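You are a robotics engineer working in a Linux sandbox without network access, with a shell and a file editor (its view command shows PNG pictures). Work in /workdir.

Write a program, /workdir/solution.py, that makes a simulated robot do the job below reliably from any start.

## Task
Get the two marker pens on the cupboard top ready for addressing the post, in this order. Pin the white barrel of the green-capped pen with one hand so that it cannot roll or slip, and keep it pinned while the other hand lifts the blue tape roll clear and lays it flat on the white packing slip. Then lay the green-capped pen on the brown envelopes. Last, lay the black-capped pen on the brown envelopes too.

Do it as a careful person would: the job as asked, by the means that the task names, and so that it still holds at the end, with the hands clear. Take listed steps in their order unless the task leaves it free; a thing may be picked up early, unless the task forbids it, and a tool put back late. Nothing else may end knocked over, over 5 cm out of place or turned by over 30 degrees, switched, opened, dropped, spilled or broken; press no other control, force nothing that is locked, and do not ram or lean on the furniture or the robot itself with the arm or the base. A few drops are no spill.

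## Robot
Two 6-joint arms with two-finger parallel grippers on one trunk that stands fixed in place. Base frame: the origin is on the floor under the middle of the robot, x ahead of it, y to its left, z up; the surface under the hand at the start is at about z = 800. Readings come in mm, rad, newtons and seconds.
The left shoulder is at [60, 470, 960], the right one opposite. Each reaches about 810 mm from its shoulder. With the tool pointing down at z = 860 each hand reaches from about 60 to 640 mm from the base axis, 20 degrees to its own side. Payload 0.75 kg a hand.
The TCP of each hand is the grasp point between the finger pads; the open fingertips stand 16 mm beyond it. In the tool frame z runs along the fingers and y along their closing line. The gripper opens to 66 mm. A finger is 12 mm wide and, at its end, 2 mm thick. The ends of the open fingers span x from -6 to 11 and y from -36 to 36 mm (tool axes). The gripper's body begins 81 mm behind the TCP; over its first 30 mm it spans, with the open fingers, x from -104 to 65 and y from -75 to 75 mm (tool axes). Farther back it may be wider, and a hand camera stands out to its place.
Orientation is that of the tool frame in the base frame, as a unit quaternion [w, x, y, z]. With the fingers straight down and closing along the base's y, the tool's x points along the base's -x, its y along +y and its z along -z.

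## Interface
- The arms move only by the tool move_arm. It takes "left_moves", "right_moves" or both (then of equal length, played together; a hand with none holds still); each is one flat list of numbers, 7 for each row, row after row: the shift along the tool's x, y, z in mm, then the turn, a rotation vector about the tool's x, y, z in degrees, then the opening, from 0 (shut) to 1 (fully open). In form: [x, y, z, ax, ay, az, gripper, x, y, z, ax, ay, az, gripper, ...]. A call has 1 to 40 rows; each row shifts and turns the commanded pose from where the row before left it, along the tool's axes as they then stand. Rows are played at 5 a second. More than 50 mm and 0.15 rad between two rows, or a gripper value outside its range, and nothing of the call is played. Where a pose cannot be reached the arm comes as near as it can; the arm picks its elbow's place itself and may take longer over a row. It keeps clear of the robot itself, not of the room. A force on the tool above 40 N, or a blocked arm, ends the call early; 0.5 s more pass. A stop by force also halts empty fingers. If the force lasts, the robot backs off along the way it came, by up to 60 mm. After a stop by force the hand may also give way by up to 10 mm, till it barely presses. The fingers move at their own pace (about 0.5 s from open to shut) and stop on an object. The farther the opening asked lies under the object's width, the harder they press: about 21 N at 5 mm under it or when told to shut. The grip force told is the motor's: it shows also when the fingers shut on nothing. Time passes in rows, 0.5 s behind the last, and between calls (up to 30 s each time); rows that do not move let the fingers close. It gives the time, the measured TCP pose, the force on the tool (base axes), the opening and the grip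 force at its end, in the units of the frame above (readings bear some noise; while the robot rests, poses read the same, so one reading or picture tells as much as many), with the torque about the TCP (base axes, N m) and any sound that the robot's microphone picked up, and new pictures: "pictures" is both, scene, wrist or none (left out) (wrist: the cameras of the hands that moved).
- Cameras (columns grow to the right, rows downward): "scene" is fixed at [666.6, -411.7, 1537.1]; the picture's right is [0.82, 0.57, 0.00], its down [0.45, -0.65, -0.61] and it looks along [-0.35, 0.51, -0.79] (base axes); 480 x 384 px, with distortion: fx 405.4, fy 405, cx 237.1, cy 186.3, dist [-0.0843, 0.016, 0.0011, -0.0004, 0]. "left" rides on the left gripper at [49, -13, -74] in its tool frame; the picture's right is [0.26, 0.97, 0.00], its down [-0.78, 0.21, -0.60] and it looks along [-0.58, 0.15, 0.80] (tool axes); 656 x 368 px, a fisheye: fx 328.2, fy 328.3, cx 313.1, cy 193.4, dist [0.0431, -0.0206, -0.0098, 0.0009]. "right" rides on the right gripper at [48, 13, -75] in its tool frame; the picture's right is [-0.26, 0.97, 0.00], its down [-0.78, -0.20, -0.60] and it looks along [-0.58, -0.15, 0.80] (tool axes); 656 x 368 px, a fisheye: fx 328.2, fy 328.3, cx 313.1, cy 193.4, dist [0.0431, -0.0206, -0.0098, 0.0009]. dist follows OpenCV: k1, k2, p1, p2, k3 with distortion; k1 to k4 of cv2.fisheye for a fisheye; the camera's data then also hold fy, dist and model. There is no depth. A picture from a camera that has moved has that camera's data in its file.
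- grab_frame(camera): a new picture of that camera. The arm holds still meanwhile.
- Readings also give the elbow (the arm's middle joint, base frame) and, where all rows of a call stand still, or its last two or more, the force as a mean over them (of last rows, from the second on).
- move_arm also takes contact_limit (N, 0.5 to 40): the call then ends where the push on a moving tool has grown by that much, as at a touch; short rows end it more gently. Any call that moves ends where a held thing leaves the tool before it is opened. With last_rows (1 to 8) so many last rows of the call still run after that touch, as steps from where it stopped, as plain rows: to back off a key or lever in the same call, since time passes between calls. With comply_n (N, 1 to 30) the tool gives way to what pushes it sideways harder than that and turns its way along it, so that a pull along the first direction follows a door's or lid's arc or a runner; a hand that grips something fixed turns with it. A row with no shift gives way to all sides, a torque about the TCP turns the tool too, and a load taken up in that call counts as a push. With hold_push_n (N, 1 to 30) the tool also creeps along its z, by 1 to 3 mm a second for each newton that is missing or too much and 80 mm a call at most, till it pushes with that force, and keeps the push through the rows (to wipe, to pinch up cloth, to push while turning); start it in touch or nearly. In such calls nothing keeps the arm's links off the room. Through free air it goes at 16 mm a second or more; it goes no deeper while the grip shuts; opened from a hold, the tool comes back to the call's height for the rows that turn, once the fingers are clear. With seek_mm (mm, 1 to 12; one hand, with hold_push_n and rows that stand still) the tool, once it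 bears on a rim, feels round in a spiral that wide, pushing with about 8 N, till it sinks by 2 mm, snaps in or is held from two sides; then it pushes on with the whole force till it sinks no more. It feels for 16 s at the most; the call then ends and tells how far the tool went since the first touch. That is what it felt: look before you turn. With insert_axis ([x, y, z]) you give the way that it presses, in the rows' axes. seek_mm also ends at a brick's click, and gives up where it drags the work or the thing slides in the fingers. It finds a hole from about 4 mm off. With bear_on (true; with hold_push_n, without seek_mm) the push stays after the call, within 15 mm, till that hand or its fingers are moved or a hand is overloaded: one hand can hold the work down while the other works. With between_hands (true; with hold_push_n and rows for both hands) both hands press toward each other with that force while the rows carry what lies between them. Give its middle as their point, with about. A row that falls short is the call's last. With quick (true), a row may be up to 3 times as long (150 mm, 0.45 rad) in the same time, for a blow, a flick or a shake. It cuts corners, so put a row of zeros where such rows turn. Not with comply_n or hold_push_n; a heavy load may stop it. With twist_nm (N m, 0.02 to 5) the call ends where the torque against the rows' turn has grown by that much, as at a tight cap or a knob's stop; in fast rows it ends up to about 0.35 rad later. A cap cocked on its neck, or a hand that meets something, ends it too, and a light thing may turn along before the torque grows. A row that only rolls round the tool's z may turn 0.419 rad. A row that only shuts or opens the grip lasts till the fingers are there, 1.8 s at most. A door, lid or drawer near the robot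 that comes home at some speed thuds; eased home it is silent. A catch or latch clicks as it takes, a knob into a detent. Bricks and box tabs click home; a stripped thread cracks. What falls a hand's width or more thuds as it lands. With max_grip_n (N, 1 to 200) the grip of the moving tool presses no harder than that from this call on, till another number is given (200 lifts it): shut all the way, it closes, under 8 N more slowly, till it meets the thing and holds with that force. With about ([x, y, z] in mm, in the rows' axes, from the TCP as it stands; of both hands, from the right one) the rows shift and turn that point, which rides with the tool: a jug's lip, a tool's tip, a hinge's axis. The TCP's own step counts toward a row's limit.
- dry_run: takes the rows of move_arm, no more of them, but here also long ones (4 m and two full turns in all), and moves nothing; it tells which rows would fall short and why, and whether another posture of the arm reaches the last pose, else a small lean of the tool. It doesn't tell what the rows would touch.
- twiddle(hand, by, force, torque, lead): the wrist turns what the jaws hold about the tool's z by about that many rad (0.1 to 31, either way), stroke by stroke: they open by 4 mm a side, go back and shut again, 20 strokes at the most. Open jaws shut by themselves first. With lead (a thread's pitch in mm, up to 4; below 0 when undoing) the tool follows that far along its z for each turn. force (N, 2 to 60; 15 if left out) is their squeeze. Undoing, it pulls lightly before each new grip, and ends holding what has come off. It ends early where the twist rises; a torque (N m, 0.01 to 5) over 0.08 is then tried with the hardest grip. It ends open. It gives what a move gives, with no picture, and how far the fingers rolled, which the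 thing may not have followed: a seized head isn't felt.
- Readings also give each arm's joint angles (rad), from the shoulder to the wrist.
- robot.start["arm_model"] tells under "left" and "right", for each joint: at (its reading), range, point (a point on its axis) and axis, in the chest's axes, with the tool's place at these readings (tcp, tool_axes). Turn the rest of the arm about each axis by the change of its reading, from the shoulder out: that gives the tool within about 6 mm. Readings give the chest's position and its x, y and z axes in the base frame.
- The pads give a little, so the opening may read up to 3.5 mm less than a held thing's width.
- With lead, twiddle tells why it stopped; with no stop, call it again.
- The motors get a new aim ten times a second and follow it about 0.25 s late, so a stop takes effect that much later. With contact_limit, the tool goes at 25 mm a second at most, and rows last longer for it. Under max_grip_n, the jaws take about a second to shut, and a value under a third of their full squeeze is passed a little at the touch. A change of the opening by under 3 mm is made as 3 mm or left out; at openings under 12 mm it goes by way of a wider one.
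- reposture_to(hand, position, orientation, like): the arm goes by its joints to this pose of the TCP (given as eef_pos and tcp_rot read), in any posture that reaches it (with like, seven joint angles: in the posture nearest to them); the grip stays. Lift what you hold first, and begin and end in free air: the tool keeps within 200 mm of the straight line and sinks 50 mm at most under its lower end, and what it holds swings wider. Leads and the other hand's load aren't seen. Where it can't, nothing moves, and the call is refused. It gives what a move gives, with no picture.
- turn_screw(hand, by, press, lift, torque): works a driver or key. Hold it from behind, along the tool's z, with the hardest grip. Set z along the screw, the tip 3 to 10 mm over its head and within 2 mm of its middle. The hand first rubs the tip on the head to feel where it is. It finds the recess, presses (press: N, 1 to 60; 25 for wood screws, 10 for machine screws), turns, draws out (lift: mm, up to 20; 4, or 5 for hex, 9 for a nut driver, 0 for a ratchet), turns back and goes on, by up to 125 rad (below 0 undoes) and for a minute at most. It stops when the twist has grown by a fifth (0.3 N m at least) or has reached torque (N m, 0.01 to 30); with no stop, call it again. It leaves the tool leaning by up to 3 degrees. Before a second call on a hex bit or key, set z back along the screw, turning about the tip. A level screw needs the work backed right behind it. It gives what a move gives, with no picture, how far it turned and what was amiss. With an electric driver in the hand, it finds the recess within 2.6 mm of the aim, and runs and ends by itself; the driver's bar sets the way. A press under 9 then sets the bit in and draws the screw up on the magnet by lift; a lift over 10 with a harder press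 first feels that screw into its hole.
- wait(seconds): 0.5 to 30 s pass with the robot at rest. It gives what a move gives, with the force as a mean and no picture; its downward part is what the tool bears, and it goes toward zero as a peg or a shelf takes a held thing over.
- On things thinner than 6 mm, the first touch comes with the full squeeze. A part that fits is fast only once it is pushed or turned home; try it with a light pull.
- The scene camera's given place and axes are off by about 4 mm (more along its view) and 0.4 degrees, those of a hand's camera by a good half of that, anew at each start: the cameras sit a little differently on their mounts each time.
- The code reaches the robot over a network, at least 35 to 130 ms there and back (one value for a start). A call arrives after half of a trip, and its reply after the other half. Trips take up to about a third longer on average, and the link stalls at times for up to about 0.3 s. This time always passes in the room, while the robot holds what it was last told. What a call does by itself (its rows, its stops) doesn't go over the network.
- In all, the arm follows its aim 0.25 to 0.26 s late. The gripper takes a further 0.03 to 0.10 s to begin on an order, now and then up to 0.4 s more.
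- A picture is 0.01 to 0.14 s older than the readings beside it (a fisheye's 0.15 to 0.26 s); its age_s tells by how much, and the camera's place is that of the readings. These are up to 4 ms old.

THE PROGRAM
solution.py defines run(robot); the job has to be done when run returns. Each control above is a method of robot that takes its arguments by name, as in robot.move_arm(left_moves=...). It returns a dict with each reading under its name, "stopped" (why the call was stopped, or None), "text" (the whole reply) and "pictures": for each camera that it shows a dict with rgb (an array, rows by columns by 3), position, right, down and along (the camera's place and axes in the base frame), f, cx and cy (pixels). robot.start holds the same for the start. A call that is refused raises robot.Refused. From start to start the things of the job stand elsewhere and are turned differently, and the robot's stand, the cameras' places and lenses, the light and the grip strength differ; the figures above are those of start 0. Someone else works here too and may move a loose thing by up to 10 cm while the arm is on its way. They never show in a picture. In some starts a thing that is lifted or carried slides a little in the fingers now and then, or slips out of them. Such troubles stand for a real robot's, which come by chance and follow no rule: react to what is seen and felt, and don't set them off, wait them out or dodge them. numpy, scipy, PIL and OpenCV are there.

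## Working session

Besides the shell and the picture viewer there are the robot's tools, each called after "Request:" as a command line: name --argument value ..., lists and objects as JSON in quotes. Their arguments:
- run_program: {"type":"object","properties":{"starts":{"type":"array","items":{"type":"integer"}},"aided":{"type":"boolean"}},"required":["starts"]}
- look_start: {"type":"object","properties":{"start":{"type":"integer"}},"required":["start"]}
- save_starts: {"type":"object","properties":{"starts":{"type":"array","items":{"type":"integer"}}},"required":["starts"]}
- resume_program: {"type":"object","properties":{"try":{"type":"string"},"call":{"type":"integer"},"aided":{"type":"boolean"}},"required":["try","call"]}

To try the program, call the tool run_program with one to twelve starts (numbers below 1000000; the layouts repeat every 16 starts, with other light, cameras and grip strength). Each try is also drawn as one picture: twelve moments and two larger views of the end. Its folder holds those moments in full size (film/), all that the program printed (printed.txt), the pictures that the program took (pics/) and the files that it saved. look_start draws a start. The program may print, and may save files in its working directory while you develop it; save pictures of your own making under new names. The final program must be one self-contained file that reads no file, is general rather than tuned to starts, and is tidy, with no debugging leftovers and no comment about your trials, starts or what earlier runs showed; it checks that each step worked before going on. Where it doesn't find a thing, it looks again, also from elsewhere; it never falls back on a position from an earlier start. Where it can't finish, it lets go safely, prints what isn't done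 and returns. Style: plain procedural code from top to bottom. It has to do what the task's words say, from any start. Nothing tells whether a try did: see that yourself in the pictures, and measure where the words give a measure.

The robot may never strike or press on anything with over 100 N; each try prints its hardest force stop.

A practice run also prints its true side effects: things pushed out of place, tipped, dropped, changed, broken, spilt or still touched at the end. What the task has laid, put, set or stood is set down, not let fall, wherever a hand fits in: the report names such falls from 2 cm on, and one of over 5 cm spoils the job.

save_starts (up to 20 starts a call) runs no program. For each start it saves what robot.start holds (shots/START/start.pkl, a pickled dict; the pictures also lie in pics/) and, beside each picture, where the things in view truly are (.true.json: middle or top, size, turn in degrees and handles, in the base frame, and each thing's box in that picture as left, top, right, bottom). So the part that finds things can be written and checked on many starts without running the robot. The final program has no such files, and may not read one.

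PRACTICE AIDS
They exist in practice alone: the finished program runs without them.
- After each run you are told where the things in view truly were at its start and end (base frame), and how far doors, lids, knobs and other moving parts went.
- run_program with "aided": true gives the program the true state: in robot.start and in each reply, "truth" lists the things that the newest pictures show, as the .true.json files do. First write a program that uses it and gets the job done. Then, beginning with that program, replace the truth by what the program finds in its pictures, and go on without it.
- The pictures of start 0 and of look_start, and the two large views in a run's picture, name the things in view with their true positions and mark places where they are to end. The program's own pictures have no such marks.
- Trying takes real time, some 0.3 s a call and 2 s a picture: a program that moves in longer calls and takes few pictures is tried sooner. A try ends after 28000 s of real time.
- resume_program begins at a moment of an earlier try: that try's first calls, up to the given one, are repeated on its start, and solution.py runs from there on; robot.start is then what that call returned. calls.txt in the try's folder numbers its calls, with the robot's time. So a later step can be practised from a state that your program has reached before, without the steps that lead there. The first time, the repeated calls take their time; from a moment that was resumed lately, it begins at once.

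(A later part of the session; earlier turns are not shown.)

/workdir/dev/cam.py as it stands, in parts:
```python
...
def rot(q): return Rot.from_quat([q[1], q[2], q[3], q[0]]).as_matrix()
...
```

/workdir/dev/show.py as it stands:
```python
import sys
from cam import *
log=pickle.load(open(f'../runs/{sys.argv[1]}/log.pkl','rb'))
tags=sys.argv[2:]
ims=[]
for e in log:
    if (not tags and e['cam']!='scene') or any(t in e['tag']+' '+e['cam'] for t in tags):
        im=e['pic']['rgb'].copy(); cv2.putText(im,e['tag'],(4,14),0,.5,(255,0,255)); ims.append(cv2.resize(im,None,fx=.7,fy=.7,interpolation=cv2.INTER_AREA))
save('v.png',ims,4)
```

```bash
cd /workdir/dev; python3 - <<'E'
from cam import *
for r in ('004_start0','004_start1'):
    log=pickle.load(open(f'../runs/{r}/log.pkl','rb')); prev=None
    for e in log:
        t=e['truth']; cur=[(k,t[k]['centre'],t[k].get('yaw')) for k in ('envelopes','black','green') if k in t]
        if cur!=prev: print(r,e['tag'],e['read']['clock'],[c for c in cur if not prev or c not in prev])
        prev=cur
E
grep -n -A8 "^green right" ../runs/004_start1/printed.txt | cut -c1-200;  python3 show.py 004_start1 'green lifted' 'green carried' 'green over' 'green laid right' 'black hover' 'black near' 'black at' 'black gripped'; cp v.png v1.png;  python3 show.py 004_start0 'black lifted' 'black carried' 'black over' 'black laid right'; python3 -c "
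import cv2,numpy as np
cv2.imwrite('v.png',np.vstack([cv2.imread('v1.png'),cv2.imread('v.png')]))"
```

```text
004_start0 survey 3.0 [('envelopes', [429.0, -128.0, 807.0], -7.0), ('black', [619.0, -43.0, 809.0], 101.0), ('green', [400.0, 39.0, 809.0], 90.0)]
004_start0 pin pressed 22.9 [('green', [401.0, 40.0, 809.0], 88.0)]
004_start0 green gripped 76.3 [('green', [394.0, 41.0, 809.0], 87.0)]
004_start0 green lifted 79.1 [('green', [404.0, 38.0, 849.0], 86.0)]
004_start0 green carried 80.6 [('green', [409.0, -50.0, 856.0], 86.0)]
004_start0 green over 89.3 [('envelopes', [429.0, -129.0, 807.0], -7.0), ('green', [422.0, -145.0, 853.0], -9.0)]
004_start0 green laid 98.9 [('envelopes', [428.0, -129.0, 807.0], -7.0), ('green', [422.0, -146.0, 823.0], -9.0)]
004_start0 black gripped 123.4 [('black', [617.0, -43.0, 809.0], 68.0)]
004_start0 black lifted 126.3 [('black', [618.0, -44.0, 849.0], 69.0)]
004_start0 black carried 128.1 [('black', [522.0, -69.0, 855.0], 69.0)]
004_start0 black over 138.4 [('envelopes', [421.0, -181.0, 807.0], -26.0), ('black', [425.0, -100.0, 848.0], -9.0), ('green', [409.0, -194.0, 823.0], -28.0)]
004_start0 black laid 148.1 [('envelopes', [421.0, -183.0, 807.0], -25.0), ('black', [424.0, -102.0, 808.0], -16.0), ('green', [409.0, -196.0, 823.0], -27.0)]
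004_start1 survey 3.4 [('envelopes', [510.0, -100.0, 807.0], 0.0), ('black', [602.0, 55.0, 809.0], -91.0), ('green', [450.0, 89.0, 809.0], 90.0)]
004_start1 pin pressed 21.8 [('green', [453.0, 90.0, 810.0], 86.0)]
004_start1 tape hover 24.4 [('green', [454.0, 90.0, 809.0], 86.0)]
004_start1 tape laid 56.3 [('green', [454.0, 91.0, 809.0], 86.0)]
004_start1 green gripped 76.5 [('green', [457.0, 90.0, 809.0], 83.0)]
004_start1 green lifted 79.5 [('green', [453.0, 93.0, 852.0], 83.0)]
004_start1 green carried 81.1 [('green', [474.0, -5.0, 855.0], 83.0)]
004_start1 green over 91.4 [('envelopes', [549.0, -189.0, 807.0], 26.0), ('green', [502.0, -118.0, 858.0], -3.0)]
004_start1 green laid 100.9 [('green', [503.0, -109.0, 810.0], 0.0)]
004_start1 black near 117.7 [('black', [719.0, 39.0, 810.0], -65.0)]
29:green right cost 1.9 pitch 30 along -10 skew (0, 0) lay cost 0.0
30-  go right [453.  62. 916.] d 594 tw 2.42 (2.42) [[4.1, -1.4, 30.2], [0.6, 1.0, -0.4]] F [-20.5, -23.1, -3.9]
31-  go right [453.  73. 849.] d 591 tw 2.38 (2.38) [[0.5, 0.2, 4.3], [0.3, 0.2, -1.5]] F [-3.1, -3.3, 3.9]
32-  go right [453.  73. 823.] d 589 tw 2.36 (2.36) [[-1.5, -1.2, -2.3], [-0.4, 0.6, -1.8]] F [-1.5, -1.7, 3.0]
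33-  go right [453.  73. 817.] d 589 tw 2.35 (2.35) [[0.0, 1.4, 2.9], [-0.8, 0.6, -1.4], [-1.1, 0.3, -1.1], [-0.1, 0.3, -2.2], [0.1, 0.4, -2.5]] F [17.1, 21.0, 3.4]
34-  grip right 0 15.6 28.9 F [7.08, 7.24, 1.18] [456.0, 71.8, 814.7]
35-  go right [453.  73. 857.] d 592 tw 2.39 (2.39) [[-4.4, -3.4, -25.3], [-1.2, 0.7, 0.1]] F [11.7, 13.5, -5.4]
36-  go right [472. -25. 857.] d 537 tw 2.10 (2.10) [[-0.4, 2.5, 4.1]] F [18.5, 15.7, -2.8]
37-  go right [ 492. -123.  857.] d 485 tw -1.99 (-1.99) [[3.3, -0.9, 4.2], [0.2, 0.3, 4.6], [-1.1, 0.7, 3.6]] F [3.1, 3.7, -3.0]
```

View /workdir/dev/v.png

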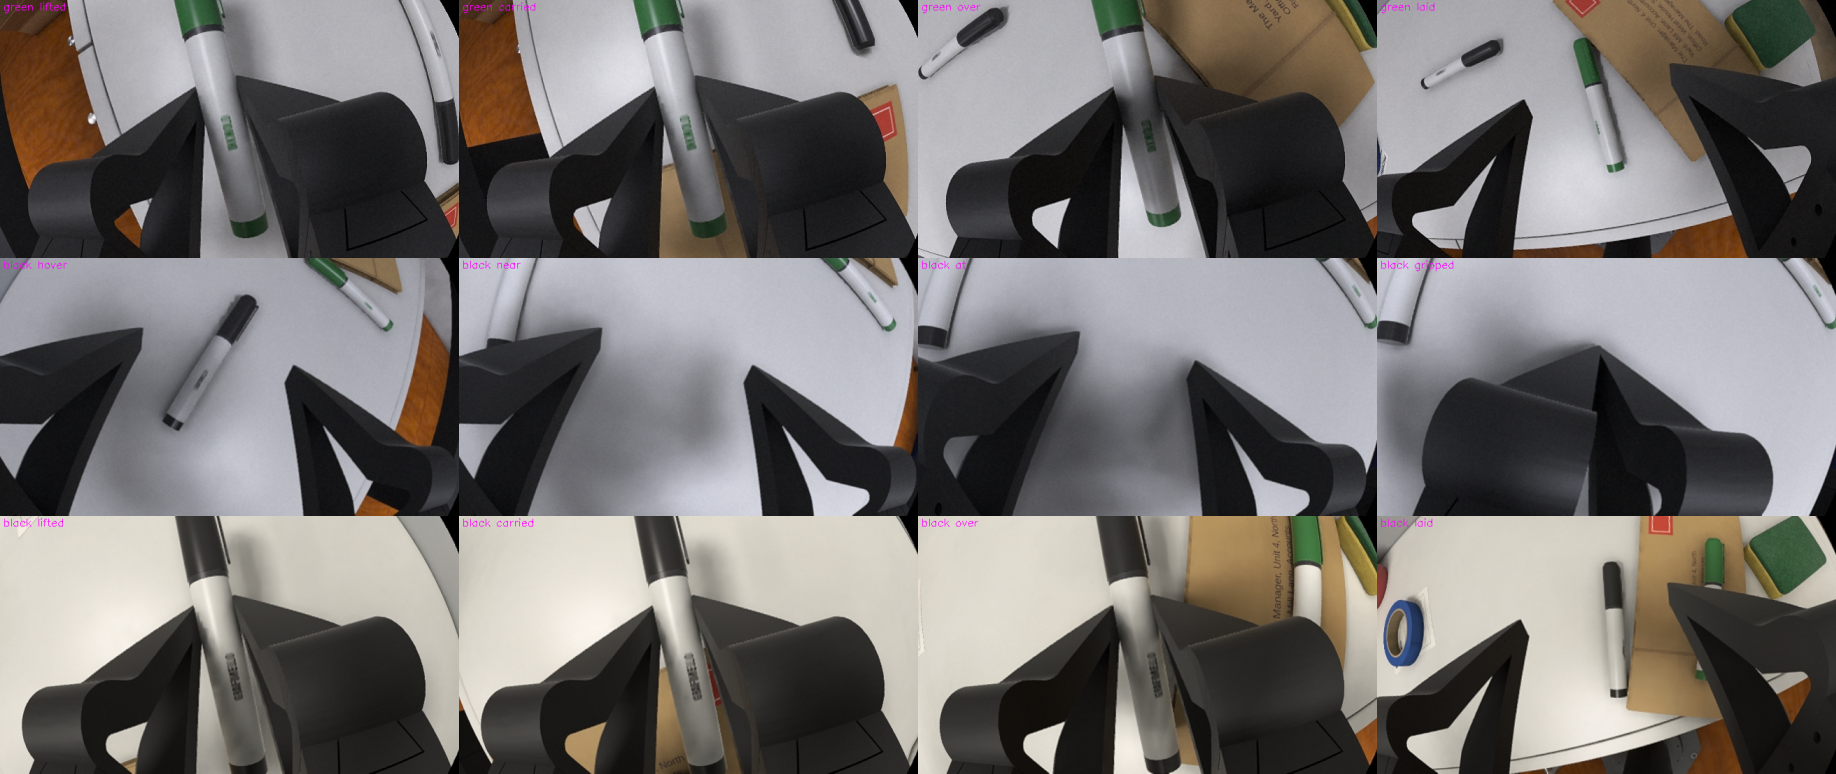

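```bash
cd /workdir
cd dev; cat > fr.py <<'E'
from cam import *
import sys
def jac(m,q):
    R=np.eye(3);t=np.zeros(3);A=[];P=[]
    for a,p,q0,qq in zip(m['axis'],m['point'],m['at'],q):
        a=R@np.array(a);p=R@np.array(p)+t;A.append(a);P.append(p)
        Q=Rot.from_rotvec(a*(qq-q0)).as_matrix(); R=Q@R; t=Q@(t-p)+p
    tcp=R@np.array(m['tcp'])+t
    return np.array([[*np.cross(a,tcp-p),*a] for a,p in zip(A,P)]).T[:,[0,1,3,4,5,6]],tcp
D=[]
for r in sys.argv[1:]:
    s,C=pickle.load(open(f'../runs/{r}/calls.pkl','rb'))
    cmd={h:[np.array(s[h+'_eef_pos']),rot(s[h+'_tcp_rot'])] for h in('left','right')}; prev=s
    for h,rows,rd in C:
        p,R=cmd[h]
        for row in np.reshape(rows,(-1,7)):
            p=p+R@row[:3]; R=R@Rot.from_rotvec(row[3:6],degrees=True).as_matrix()
        cmd[h]=[p,R]; q=np.array(rd[h+'_joint angles']); J,tcp=jac(s['arm_model'][h],q)
        e=np.r_[p-rd[h+'_eef_pos'],Rot.from_matrix(R@rot(rd[h+'_tcp_rot']).T).as_rotvec()]
        lag=np.linalg.solve(J,e); dq=(q-prev[h+'_joint angles'])[[0,1,3,4,5,6]]
        tau=J.T@np.r_[np.array(rd[h+'_contact_force'])/1000,rd[h+'_torque']]
        D.append((r,h,lag,dq,tau,rd[h+'_eef_pos'][2],e,tcp+[0,0,960]-rd[h+'_eef_pos'])); prev=rd
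for r in sys.argv[1:]:
  for h in('left','right'):
    S=[d for d in D if d[0]==r and d[1]==h and d[5]>835]
    L=np.array([d[2] for d in S])*1000;Q=np.array([d[3] for d in S]);T=np.array([d[4] for d in S])
    print(r,h,len(S),'fk err',np.abs([d[7] for d in S]).max(0).round(1))
    for nm,sg in(('+',1),('-',-1)):
        print('   ',nm,' '.join('%6.1f±%3.1f'%(np.median(L[sg*Q[:,j]>.01,j]),np.std(L[sg*Q[:,j]>.01,j])) if (sg*Q[:,j]>.01).sum()>1 else '    ------' for j in range(6)))
    print('    k',' '.join('%10.1f'%(np.polyfit(L[:,j]/1000,T[:,j],1)[0]) for j in range(6)))
pickle.dump(D,open('fr.pkl','wb'))
E
python3 fr.py 004_start0 004_start1 004_start9 004_start12; python3 - <<'E'
import pickle,numpy as np
np.set_printoptions(linewidth=200,suppress=True)
D=pickle.load(open('fr.pkl','rb'))
S=[d for d in D if d[0]=='004_start0' and d[1]=='right']
for d in S[1:22]+S[-50:-26]: print('lag',(d[2]*1000).round(0),'dq',(d[3]*1000).round(0),'tau',d[4].round(1),'z',d[5],d[6][:3].round(1))
E
```

```text
004_start0 left 14 fk err [0.4 0.5 0.6]
    +    1.6±1.0    8.2±3.8    9.4±2.5    3.9±4.3   -0.0±6.6   -1.1±5.5
    -   -2.4±1.4  -31.3±8.1   -5.7±6.5   -7.5±3.5   -2.2±3.4   -4.2±4.7
    k      -95.7      -66.2     -297.5      -22.2     -179.0       -0.2
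004_start0 right 35 fk err [0.9 0.7 0.9]
    +    2.6±1.8    6.6±9.3    8.2±6.7    4.0±4.5   -1.6±12.0    6.7±6.6
    -   -1.9±1.1  -26.4±13.9    8.8±15.2   -6.9±4.2   -9.0±8.7   -1.9±6.3
    k      -23.1      -42.5      -60.3        6.1      -79.9       -0.6
004_start1 left 30 fk err [0.6 0.7 0.7]
    +    4.7±3.3   12.8±3.4    6.9±6.2    3.1±4.0    6.9±6.2    4.1±5.6
    -   -3.2±1.6  -30.7±11.0   -7.0±9.6    1.1±9.5   -8.0±8.4   -3.7±5.3
    k      -76.8      -50.0     -232.6       -3.0       49.3       -0.1
004_start1 right 21 fk err [0.8 0.7 0.9]
    +    4.2±2.3    8.3±6.3    6.6±5.8    0.7±3.1    5.4±7.1    3.2±2.5
    -   -3.1±0.3  -25.1±9.4   -8.9±10.1   -5.9±5.1   -5.3±6.3   -1.7±3.2
    k       12.3      -61.1     -177.8        5.8      -21.5        0.6
004_start9 left 21 fk err [0.5 0.6 1. ]
    +    3.2±0.8   12.1±5.6    8.7±5.5    0.9±1.5    1.3±6.8    2.7±2.4
    -   -3.0±0.3  -31.8±13.1   -9.5±13.5  -10.7±0.5   -4.1±6.6   -4.5±1.4
    k     -122.7       11.9     -193.2      -10.7      231.8       -3.3
004_start9 right 41 fk err [0.5 0.7 0.9]
    +    2.8±1.2    4.8±5.1   12.2±4.0   -1.1±11.7   -1.2±6.5    6.6±9.8
    -   -1.6±1.9  -31.3±10.1   -1.0±10.4  -11.5±9.5  -10.0±7.7    2.6±12.7
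    k      -43.1      -40.4     -216.8       -1.9       30.6        0.8
004_start12 left 31 fk err [0.7 0.7 0.8]
    +    1.9±2.2    8.9±5.3    7.9±6.4    7.4±3.4    1.4±5.6    3.4±6.0
    -   -4.6±1.8  -33.6±12.4   -6.4±10.2   -1.2±6.1   -5.1±6.1   -7.3±6.6
    k       31.1      -62.3     -218.3      -23.9      -78.3       -1.3
004_start12 right 37 fk err [0.8 0.6 0.7]
    +    6.0±2.4    3.5±3.9   13.1±5.4   -0.2±5.6   -3.4±7.0    2.0±3.1
    -   -2.1±2.3  -39.7±11.9    7.0±10.4   -7.9±4.1   -8.0±6.2   -4.0±3.3
    k      -76.9      -52.9     -180.6       14.3       32.5       -2.0
lag [ -2. -10.  30.   3. -20.   5.] dq [  -68.  1013. -1239.   157.    -5.  1487.] tau [ 1.3  4.   6.9 -0.1  6.  -0. ] z 924.8 [ 0.1 -1.2 -3.2]
lag [ -3.  -6.  30.   4. -24.  -0.] dq [-5. 15. -7.  2.  0.  9.] tau [ 0.4  1.1  3.6 -0.1  4.  -0. ] z 918.1 [ 0.9 -1.  -5.4]
lag [ -1. -34.  18.   3. -14.  -4.] dq [ -44. -118.  513.   33. -351. -110.] tau [-1.2 -0.2 -6.  -0.1 -4.8 -0. ] z 832.2 [ 1.6  1.2 14.5]
lag [ -0. -38.  18.   4. -11.  -5.] dq [ -2. -37.   9.  -2.  -1.  -5.] tau [-0.3  2.  -1.9  0.1 -2.7  0. ] z 850.2 [ 0.7  1.  16.6]
lag [  0. -38.  17.   7.  -9.  -9.] dq [ 0. -4.  0.  0.  1.  0.] tau [-1.   1.8 -2.  -0.1 -2.8  0.1] z 852.0 [-0.2  1.4 16.9]
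lag [ 2.  0.  7.  5. -6. -0.] dq [  2.  -1.  31.   7. -59. -21.] tau [-0.3 -2.8 -3.9  0.1 -1.9 -0. ] z 845.1 [-1.8  0.3 -2. ]
lag [ 3. 13. -1. -2. -3.  8.] dq [ 0. 24.  0.  6.  2.  0.] tau [ 0.3 -2.2 -0.5  0.2  0.8  0. ] z 831.4 [-1.5  0.3 -7.2]
lag [  3.  16. -10.  -1.  -2.   6.] dq [ 0. 12.  0. -4. -2.  8.] tau [ 0.2  1.3  4.3 -0.1  3.3  0. ] z 825.0 [-0.5  1.8 -5.9]
lag [ 4. 11. -6. -3. -2.  4.] dq [  0.   6. -12.  -2.   2.   0.] tau [ 0.5  2.4  6.5 -0.2  4.2 -0. ] z 824.9 [-1.   1.4 -4.6]
lag [  5.   9.   5.  -1. -13.  -0.] dq [ 0.  5. -2.  0. -2.  2.] tau [ 0.  -0.7  1.4 -0.   1.7 -0. ] z 822.1 [-2.   1.  -6.5]
lag [ 4.  8.  8.  3. -7. -2.] dq [  2.   0.   7.  -1. -16.  -3.] tau [-0.3 -2.8 -3.   0.3 -1.1  0.1] z 820.6 [-3.2 -0.2 -6.8]
lag [ 4.  6.  6. -3. -0.  7.] dq [-2.  2.  5.  7. -1. -9.] tau [-0.5 -5.7 -6.8  0.4 -3.1 -0. ] z 818.9 [-3.1 -1.  -5.5]
lag [ 4.  5.  3. -7.  8.  9.] dq [ 0. -2.  2.  0. -2.  5.] tau [-0.4 -3.4 -4.6  0.4 -2.6  0. ] z 818.9 [-3.1 -1.6 -4.2]
lag [ 2.  4. -1. -5. 15. -4.] dq [ 2.  0.  0. -6.  2. 12.] tau [-0.4 -0.9 -0.5  0.2 -0.3  0.2] z 818.9 [-2.7 -2.  -2.8]
lag [ 2.  5. -2. -3.  6. -2.] dq [ 0.  0.  0. -1. 10.  0.] tau [-0.2 -2.3 -2.4  0.3 -1.1  0.1] z 818.7 [-1.4 -0.8 -2.6]
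lag [ 2.  9.  1. -3. -1. -1.] dq [ 1.  0.  0. -2.  0. -1.] tau [-0.1 -2.6 -1.2  0.3  0.2  0.1] z 818.7 [-1.4 -0.8 -5.6]
lag [ 1. 12.  6.  0. -9. -3.] dq [ 0.  0.  0.  0. -3. -2.] tau [-0.2 -3.7 -2.   0.3  0.1  0.1] z 818.7 [-1.8 -1.1 -8.6]
lag [ 2. 18.  5.  1. -7. -3.] dq [ 0.  0.  0.  0. -4. -2.] tau [-0.7 -6.4 -5.1  0.2 -1.3 -0. ] z 818.6 [ -2.4  -1.5 -11.5]
lag [ 8. 15. 11.  3. -8. -0.] dq [-7.  4. -8. -4.  5.  2.] tau [-0.5 -0.2  3.7 -0.3  2.8 -0. ] z 819.1 [ -6.7  -0.1 -12. ]
lag [  2. -37.   5.  -1.  -7.   1.] dq [  6.  -4. -32.  -5.  91.  18.] tau [-0.2  5.   3.1 -0.3  0.3 -0. ] z 827.3 [ 2.2  4.3 19.8]
lag [ -1. -38.   9.  -0. -10.   1.] dq [ -2. -51.  -8.  -3.   2.   0.] tau [ 0.   3.3  0.6  0.  -1.   0. ] z 859.6 [ 2.7  2.1 19.6]
lag [-1.  0.  6.  7. -8. -3.] dq [  0.  -1.  35.   7. -60.  -8.] tau [ 0.5 -1.8 -2.6  0.2 -1.2 -0. ] z 842.8 [-0.3  0.2 -1.4]
lag [-1. 13. -5.  5. -1. -6.] dq [-2. 24.  0.  4. -1. -4.] tau [ 0.1 -0.7  1.3 -0.   1.6  0. ] z 828.6 [-0.1 -0.  -6. ]
lag [-2. 11. -7.  3.  0. -3.] dq [ 0. 14. -9.  0.  7. -5.] tau [ 1.3  2.4  6.4 -0.1  4.4  0.1] z 821.8 [ 0.9  0.3 -3.7]
lag [-1.  5.  3. -0. -7.  1.] dq [  0.   5. -12.   0.   8.   0.] tau [ 1.5  2.2  6.3 -0.   4.4  0.1] z 823.9 [ 0.6 -0.7 -3.6]
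lag [-0.  5.  5. -1. -2.  2.] dq [ -2.   2.  11.   0. -22.   0.] tau [-0.8 -5.1 -5.2  0.2 -2.2 -0.1] z 819.0 [-0.8 -1.5 -4.5]
lag [ 1.  5.  8. -1. -1. -1.] dq [0. 0. 0. 0. 1. 3.] tau [0.4 0.3 2.3 0.1 1.7 0.1] z 819.0 [-2.  -2.  -5.4]
lag [ 3.  3. 12. -4. -2. -1.] dq [0. 0. 0. 0. 2. 0.] tau [ 1.  -2.2 -1.1  0.4 -0.3  0. ] z 819.0 [-3.1 -2.4 -6.4]
lag [ 4.  2. 17. -7. -3. -1.] dq [0. 0. 0. 0. 0. 0.] tau [-0.7 -4.7 -5.1  0.3 -2.4  0. ] z 818.9 [-4.3 -2.9 -7.2]
lag [ 4.  5. 15. -4.  4. -6.] dq [ 2. -2.  5. -2. -5.  4.] tau [-2.3 -6.9 -8.9  0.5 -4.7  0.1] z 819.0 [-5.3 -3.3 -8.1]
lag [-6.  6. 13. -9. -9.  3.] dq [11. -2.  2.  4. 12. -9.] tau [ 0.5 -7.4 -7.4  0.8 -3.  -0. ] z 818.7 [ 2.4 -5.2 -7.8]
lag [ -1. -38.  -0.   3.  -2.   4.] dq [-16.  -7. -26. -28.  72.  28.] tau [ 0.2  5.1  3.2 -0.2  0.5  0. ] z 827.5 [ 3.4  4.2 22.8]
lag [  5. -44.  12.   4. -12.   3.] dq [  0. -34. -28.  12.  19.   0.] tau [-0.7  5.2  3.4 -0.7  0.6 -0.1] z 857.7 [-0.2  4.8 23.4]
lag [ -0. -31.  13.   5. -10.  -5.] dq [-122. -247.  431.   80. -168. -204.] tau [-0.9  0.2 -5.1  0.1 -3.5 -0.1] z 865.3 [ 0.4  0.7 13. ]
lag [  3. -21.   8. -10.  -2.   6.] dq [   57.  -143.   263.  -691.   -47. -4168.] tau [ 1.5 -0.1 -5.2 -0.  -3.5  0.1] z 861.0 [ 0.1 -0.   8.2]
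lag [  5.  15.   7. -11.  -4.  11.] dq [  0.   7.  16. -26. -36.  24.] tau [-0.  -2.4 -2.4 -0.3 -0.4  0. ] z 855.6 [-2.5 -1.  -8.3]
lag [ 4. 18.  2. -3. -1.  7.] dq [ 4. 33.  2. -7. -4.  7.] tau [-0.5 -2.3 -1.  -0.3  0.5 -0. ] z 839.7 [-2.7 -0.5 -8.9]
lag [ 3. 18.  0.  3. -5.  4.] dq [  0.  20.   0.  -5. -12.   9.] tau [-1.1 -1.6  1.5 -0.   1.6  0.1] z 830.6 [-2.3  0.3 -8.5]
lag [ 3. 17.  2.  1. -9.  6.] dq [0. 0. 0. 0. 2. 0.] tau [-0.5  0.6  1.9  0.2  0.8  0. ] z 830.7 [-2.2  0.5 -8.6]
lag [  1. -27.   1.   5.  -5.  -3.] dq [  1. -27. -26.  35.  76. -40.] tau [-0.1  4.1  3.1  0.4  0.3 -0. ] z 847.1 [ 1.3  3.3 12.4]
lag [ -2. -24.   0.   4.  -1.   1.] dq [  0. -45.  -2.   8.   2. -17.] tau [ 0.5  2.7  0.6  0.2 -0.9 -0.1] z 869.0 [ 1.8  1.2 11.6]
lag [  0. -25.  -6.   1.   4.   6.] dq [ -47. -115.  -87.   58.  187. -131.] tau [-0.3  3.8  3.   0.2  0.3 -0.1] z 942.9 [ 0.9  1.  13.9]
lag [ 4. -9.  5.  7.  6. 12.] dq [ 212. -452.  253.  304.  358. 3103.] tau [-0.3 -0.6 -4.8 -0.3 -3.2 -0.1] z 1027.9 [-3.8 -1.1  1.4]
lag [ -2.   1.  14.   3. -20.   4.] dq [ -480.  1035. -1081.   425.  -445.  1239.] tau [ 2.   2.3  5.8 -0.4  4.9 -0.1] z 916.9 [ 1.8 -1.  -4.1]
lag [ -1.  -1.  16.  -4. -20.   1.] dq [  0.  35. -50.   0.   5.  14.] tau [ 2.5  3.1  6.5 -0.1  5.5  0. ] z 913.6 [ 1.6 -1.3 -3.9]
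```

Request:
save_starts --starts '[16,17,18,19,20,21,22,23,24,25,26,27,28,29,30,31,32,33,34,35]'

```text
shots/16: start.pkl, pics/000_scene.true.json, pics/000_right.true.json, pics/000_left.true.json
shots/17: start.pkl, pics/000_scene.true.json, pics/000_right.true.json, pics/000_left.true.json
shots/18: start.pkl, pics/000_scene.true.json, pics/000_right.true.json, pics/000_left.true.json
shots/19: start.pkl, pics/000_scene.true.json, pics/000_right.true.json, pics/000_left.true.json
shots/20: start.pkl, pics/000_scene.true.json, pics/000_right.true.json, pics/000_left.true.json
shots/21: start.pkl, pics/000_scene.true.json, pics/000_right.true.json, pics/000_left.true.json
shots/22: start.pkl, pics/000_scene.true.json, pics/000_right.true.json, pics/000_left.true.json
shots/23: start.pkl, pics/000_scene.true.json, pics/000_right.true.json, pics/000_left.true.json
shots/24: start.pkl, pics/000_scene.true.json, pics/000_right.true.json, pics/000_left.true.json
shots/25: start.pkl, pics/000_scene.true.json, pics/000_right.true.json, pics/000_left.true.json
shots/26: start.pkl, pics/000_scene.true.json, pics/000_right.true.json, pics/000_left.true.json
shots/27: start.pkl, pics/000_scene.true.json, pics/000_right.true.json, pics/000_left.true.json
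shots/28: start.pkl, pics/000_scene.true.json, pics/000_right.true.json, pics/000_left.true.json
shots/29: start.pkl, pics/000_scene.true.json, pics/000_right.true.json, pics/000_left.true.json
shots/30: start.pkl, pics/000_scene.true.json, pics/000_right.true.json, pics/000_left.true.json
shots/31: start.pkl, pics/000_scene.true.json, pics/000_right.true.json, pics/000_left.true.json
shots/32: start.pkl, pics/000_scene.true.json, pics/000_right.true.json, pics/000_left.true.json
shots/33: start.pkl, pics/000_scene.true.json, pics/000_right.true.json, pics/000_left.true.json
shots/34: start.pkl, pics/000_scene.true.json, pics/000_right.true.json, pics/000_left.true.json
shots/35: start.pkl, pics/000_scene.true.json, pics/000_right.true.json, pics/000_left.true.json
```

Request:
save_starts --starts '[36,37,38,39,40,41,42,43,44,45,46,47,48,49,50,51,52,53,54,55]'

```text
shots/36: start.pkl, pics/000_scene.true.json, pics/000_right.true.json, pics/000_left.true.json
shots/37: start.pkl, pics/000_scene.true.json, pics/000_right.true.json, pics/000_left.true.json
shots/38: start.pkl, pics/000_scene.true.json, pics/000_right.true.json, pics/000_left.true.json
shots/39: start.pkl, pics/000_scene.true.json, pics/000_right.true.json, pics/000_left.true.json
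shots/40: start.pkl, pics/000_scene.true.json, pics/000_right.true.json, pics/000_left.true.json
shots/41: start.pkl, pics/000_scene.true.json, pics/000_right.true.json, pics/000_left.true.json
shots/42: start.pkl, pics/000_scene.true.json, pics/000_right.true.json, pics/000_left.true.json
shots/43: start.pkl, pics/000_scene.true.json, pics/000_right.true.json, pics/000_left.true.json
shots/44: start.pkl, pics/000_scene.true.json, pics/000_right.true.json, pics/000_left.true.json
shots/45: start.pkl, pics/000_scene.true.json, pics/000_right.true.json, pics/000_left.true.json
shots/46: start.pkl, pics/000_scene.true.json, pics/000_right.true.json, pics/000_left.true.json
shots/47: start.pkl, pics/000_scene.true.json, pics/000_right.true.json, pics/000_left.true.json
shots/48: start.pkl, pics/000_scene.true.json, pics/000_right.true.json, pics/000_left.true.json
shots/49: start.pkl, pics/000_scene.true.json, pics/000_right.true.json, pics/000_left.true.json
shots/50: start.pkl, pics/000_scene.true.json, pics/000_right.true.json, pics/000_left.true.json
shots/51: start.pkl, pics/000_scene.true.json, pics/000_right.true.json, pics/000_left.true.json
shots/52: start.pkl, pics/000_scene.true.json, pics/000_right.true.json, pics/000_left.true.json
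shots/53: start.pkl, pics/000_scene.true.json, pics/000_right.true.json, pics/000_left.true.json
shots/54: start.pkl, pics/000_scene.true.json, pics/000_right.true.json, pics/000_left.true.json
shots/55: start.pkl, pics/000_scene.true.json, pics/000_right.true.json, pics/000_left.true.json
```

```bash
cd /workdir && ls && cat dev/cam.py && cat dev/m.py dev/show.py
```

```text
dev
pics
runs
shots
solution.py
start0
import numpy as np, cv2, pickle, json
from scipy.spatial.transform import Rotation as Rot
def rot(q): return Rot.from_quat([q[1], q[2], q[3], q[0]]).as_matrix()
def axes(p): return np.array([p['right'],p['down'],p['along']]).T
def proj_cam(p,X):
    d=p['dist']
    if p['model']=='fisheye':
        r=np.hypot(X[...,0],X[...,1])+1e-9; t=np.arctan2(r,X[...,2]); t2=t*t
        s=t*(1+t2*(d[0]+t2*(d[1]+t2*(d[2]+t2*d[3]))))/r
        x,y=X[...,0]*s,X[...,1]*s
    else:
        a,b=X[...,0]/X[...,2],X[...,1]/X[...,2]; r2=a*a+b*b
        s=1+r2*(d[0]+r2*(d[1]+r2*d[4]))
        x=a*s+2*d[2]*a*b+d[3]*(r2+2*a*a); y=b*s+d[2]*(r2+2*b*b)+2*d[3]*a*b
    return np.stack([p['f']*x+p['cx'],p['fy']*y+p['cy']],-1)
def proj(p,P): return proj_cam(p,(np.asarray(P,float)-p['position'])@axes(p))
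def unproj_cam(p,uv):
    uv=np.asarray(uv,float); x=(uv[...,0]-p['cx'])/p['f']; y=(uv[...,1]-p['cy'])/p['fy']; d=p['dist']
    td=np.hypot(x,y)+1e-12; t=td.copy()
    for i in range(20):
        t2=t*t; t=td/(1+t2*(d[0]+t2*(d[1]+t2*(d[2]+t2*d[3]))))
    return np.stack([np.sin(t)*x/td,np.sin(t)*y/td,np.cos(t)],-1)
def Rz(a): return Rot.from_euler('z',a,degrees=True).as_matrix()
def shapes(t):
    c=np.array(t['centre']); out=[]
    a=np.linspace(0,2*np.pi,60)
    if t['name']=='masking tape':
        R=Rot.from_euler('x',-t['tilt'],degrees=True).as_matrix()
        for r,z in((56,12.5),(38,12.5),(56,-12.5)): out.append(c+np.c_[r*np.cos(a),r*np.sin(a),z+0*a]@R.T)
    elif t['name']=='marker pen':
        R=Rz(t['yaw'])
        for x in(-67.5,67.5): out.append(c+np.c_[x+0*a,9*np.cos(a),9*np.sin(a)]@R.T)
        out.append(c+np.linspace([-67.5,0,0],[67.5,0,0],20)@R.T)
    elif t['name'] in('packing slip','bundle of envelopes'):
        s=np.array(t['size'])/2; k=np.array([[1,1,1],[1,-1,1],[-1,-1,1],[-1,1,1],[1,1,1]])*s
        out.append(c+np.concatenate([np.linspace(k[i],k[i+1],20) for i in range(4)])@Rz(t['yaw']).T)
    return out
def overlay(p,truth,sc=1):
    im=cv2.resize(p['rgb'],None,fx=sc,fy=sc,interpolation=cv2.INTER_CUBIC)
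    for t in truth:
        for s in shapes(t):
            uv=(proj(p,s)+.5)*sc-.5
            cv2.polylines(im,[np.round(uv*16).astype(np.int32)],False,(255,0,255),1,cv2.LINE_AA,4)
    return im
def save(name,ims,cols):
    h=max(i.shape[0] for i in ims); w=max(i.shape[1] for i in ims)
    W=np.zeros((h*((len(ims)+cols-1)//cols),w*cols,3),np.uint8)
    for k,i in enumerate(ims):
        if i.ndim==2: i=np.dstack([i]*3)
        W[k//cols*h:k//cols*h+i.shape[0],k%cols*w:k%cols*w+i.shape[1]]=i
    cv2.imwrite(name,W[...,::-1])
def start(k):
    s=pickle.load(open(f'/workdir/shots/{k}/start.pkl','rb')); th={}
    for c in ['scene','left','right']:
        for t in json.load(open(f'/workdir/shots/{k}/pics/000_{c}.true.json'))['things']: th[(t['name'],tuple(t['centre']))]=t
    s['truth']=list(th.values()); return s
import sys
from PIL import Image, ImageDraw
# usage: m.py out cols scale files...
out,cols,sc=sys.argv[1],int(sys.argv[2]),float(sys.argv[3]); fs=sys.argv[4:]
ims=[Image.open(f).convert('RGB') for f in fs]
ims=[i.resize((int(i.width*sc),int(i.height*sc)),Image.BICUBIC) for i in ims]
w=max(i.width for i in ims);h=max(i.height for i in ims)
W=Image.new('RGB',(w*cols,h*((len(ims)+cols-1)//cols)))
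for k,(i,f) in enumerate(zip(ims,fs)):
    ImageDraw.Draw(i).text((4,4),'/'.join(f.split('/')[-3:]).replace('pics/','').replace('.png',''),fill=(255,0,255))
    W.paste(i,((k%cols)*w,(k//cols)*h))
W.save(out)
import sys
from cam import *
log=pickle.load(open(f'../runs/{sys.argv[1]}/log.pkl','rb'))
tags=sys.argv[2:]
ims=[]
for e in log:
    if (not tags and e['cam']!='scene') or any(t in e['tag']+' '+e['cam'] for t in tags):
        im=e['pic']['rgb'].copy(); cv2.putText(im,e['tag'],(4,14),0,.5,(255,0,255)); ims.append(cv2.resize(im,None,fx=.7,fy=.7,interpolation=cv2.INTER_AREA))
save('v.png',ims,4)
```

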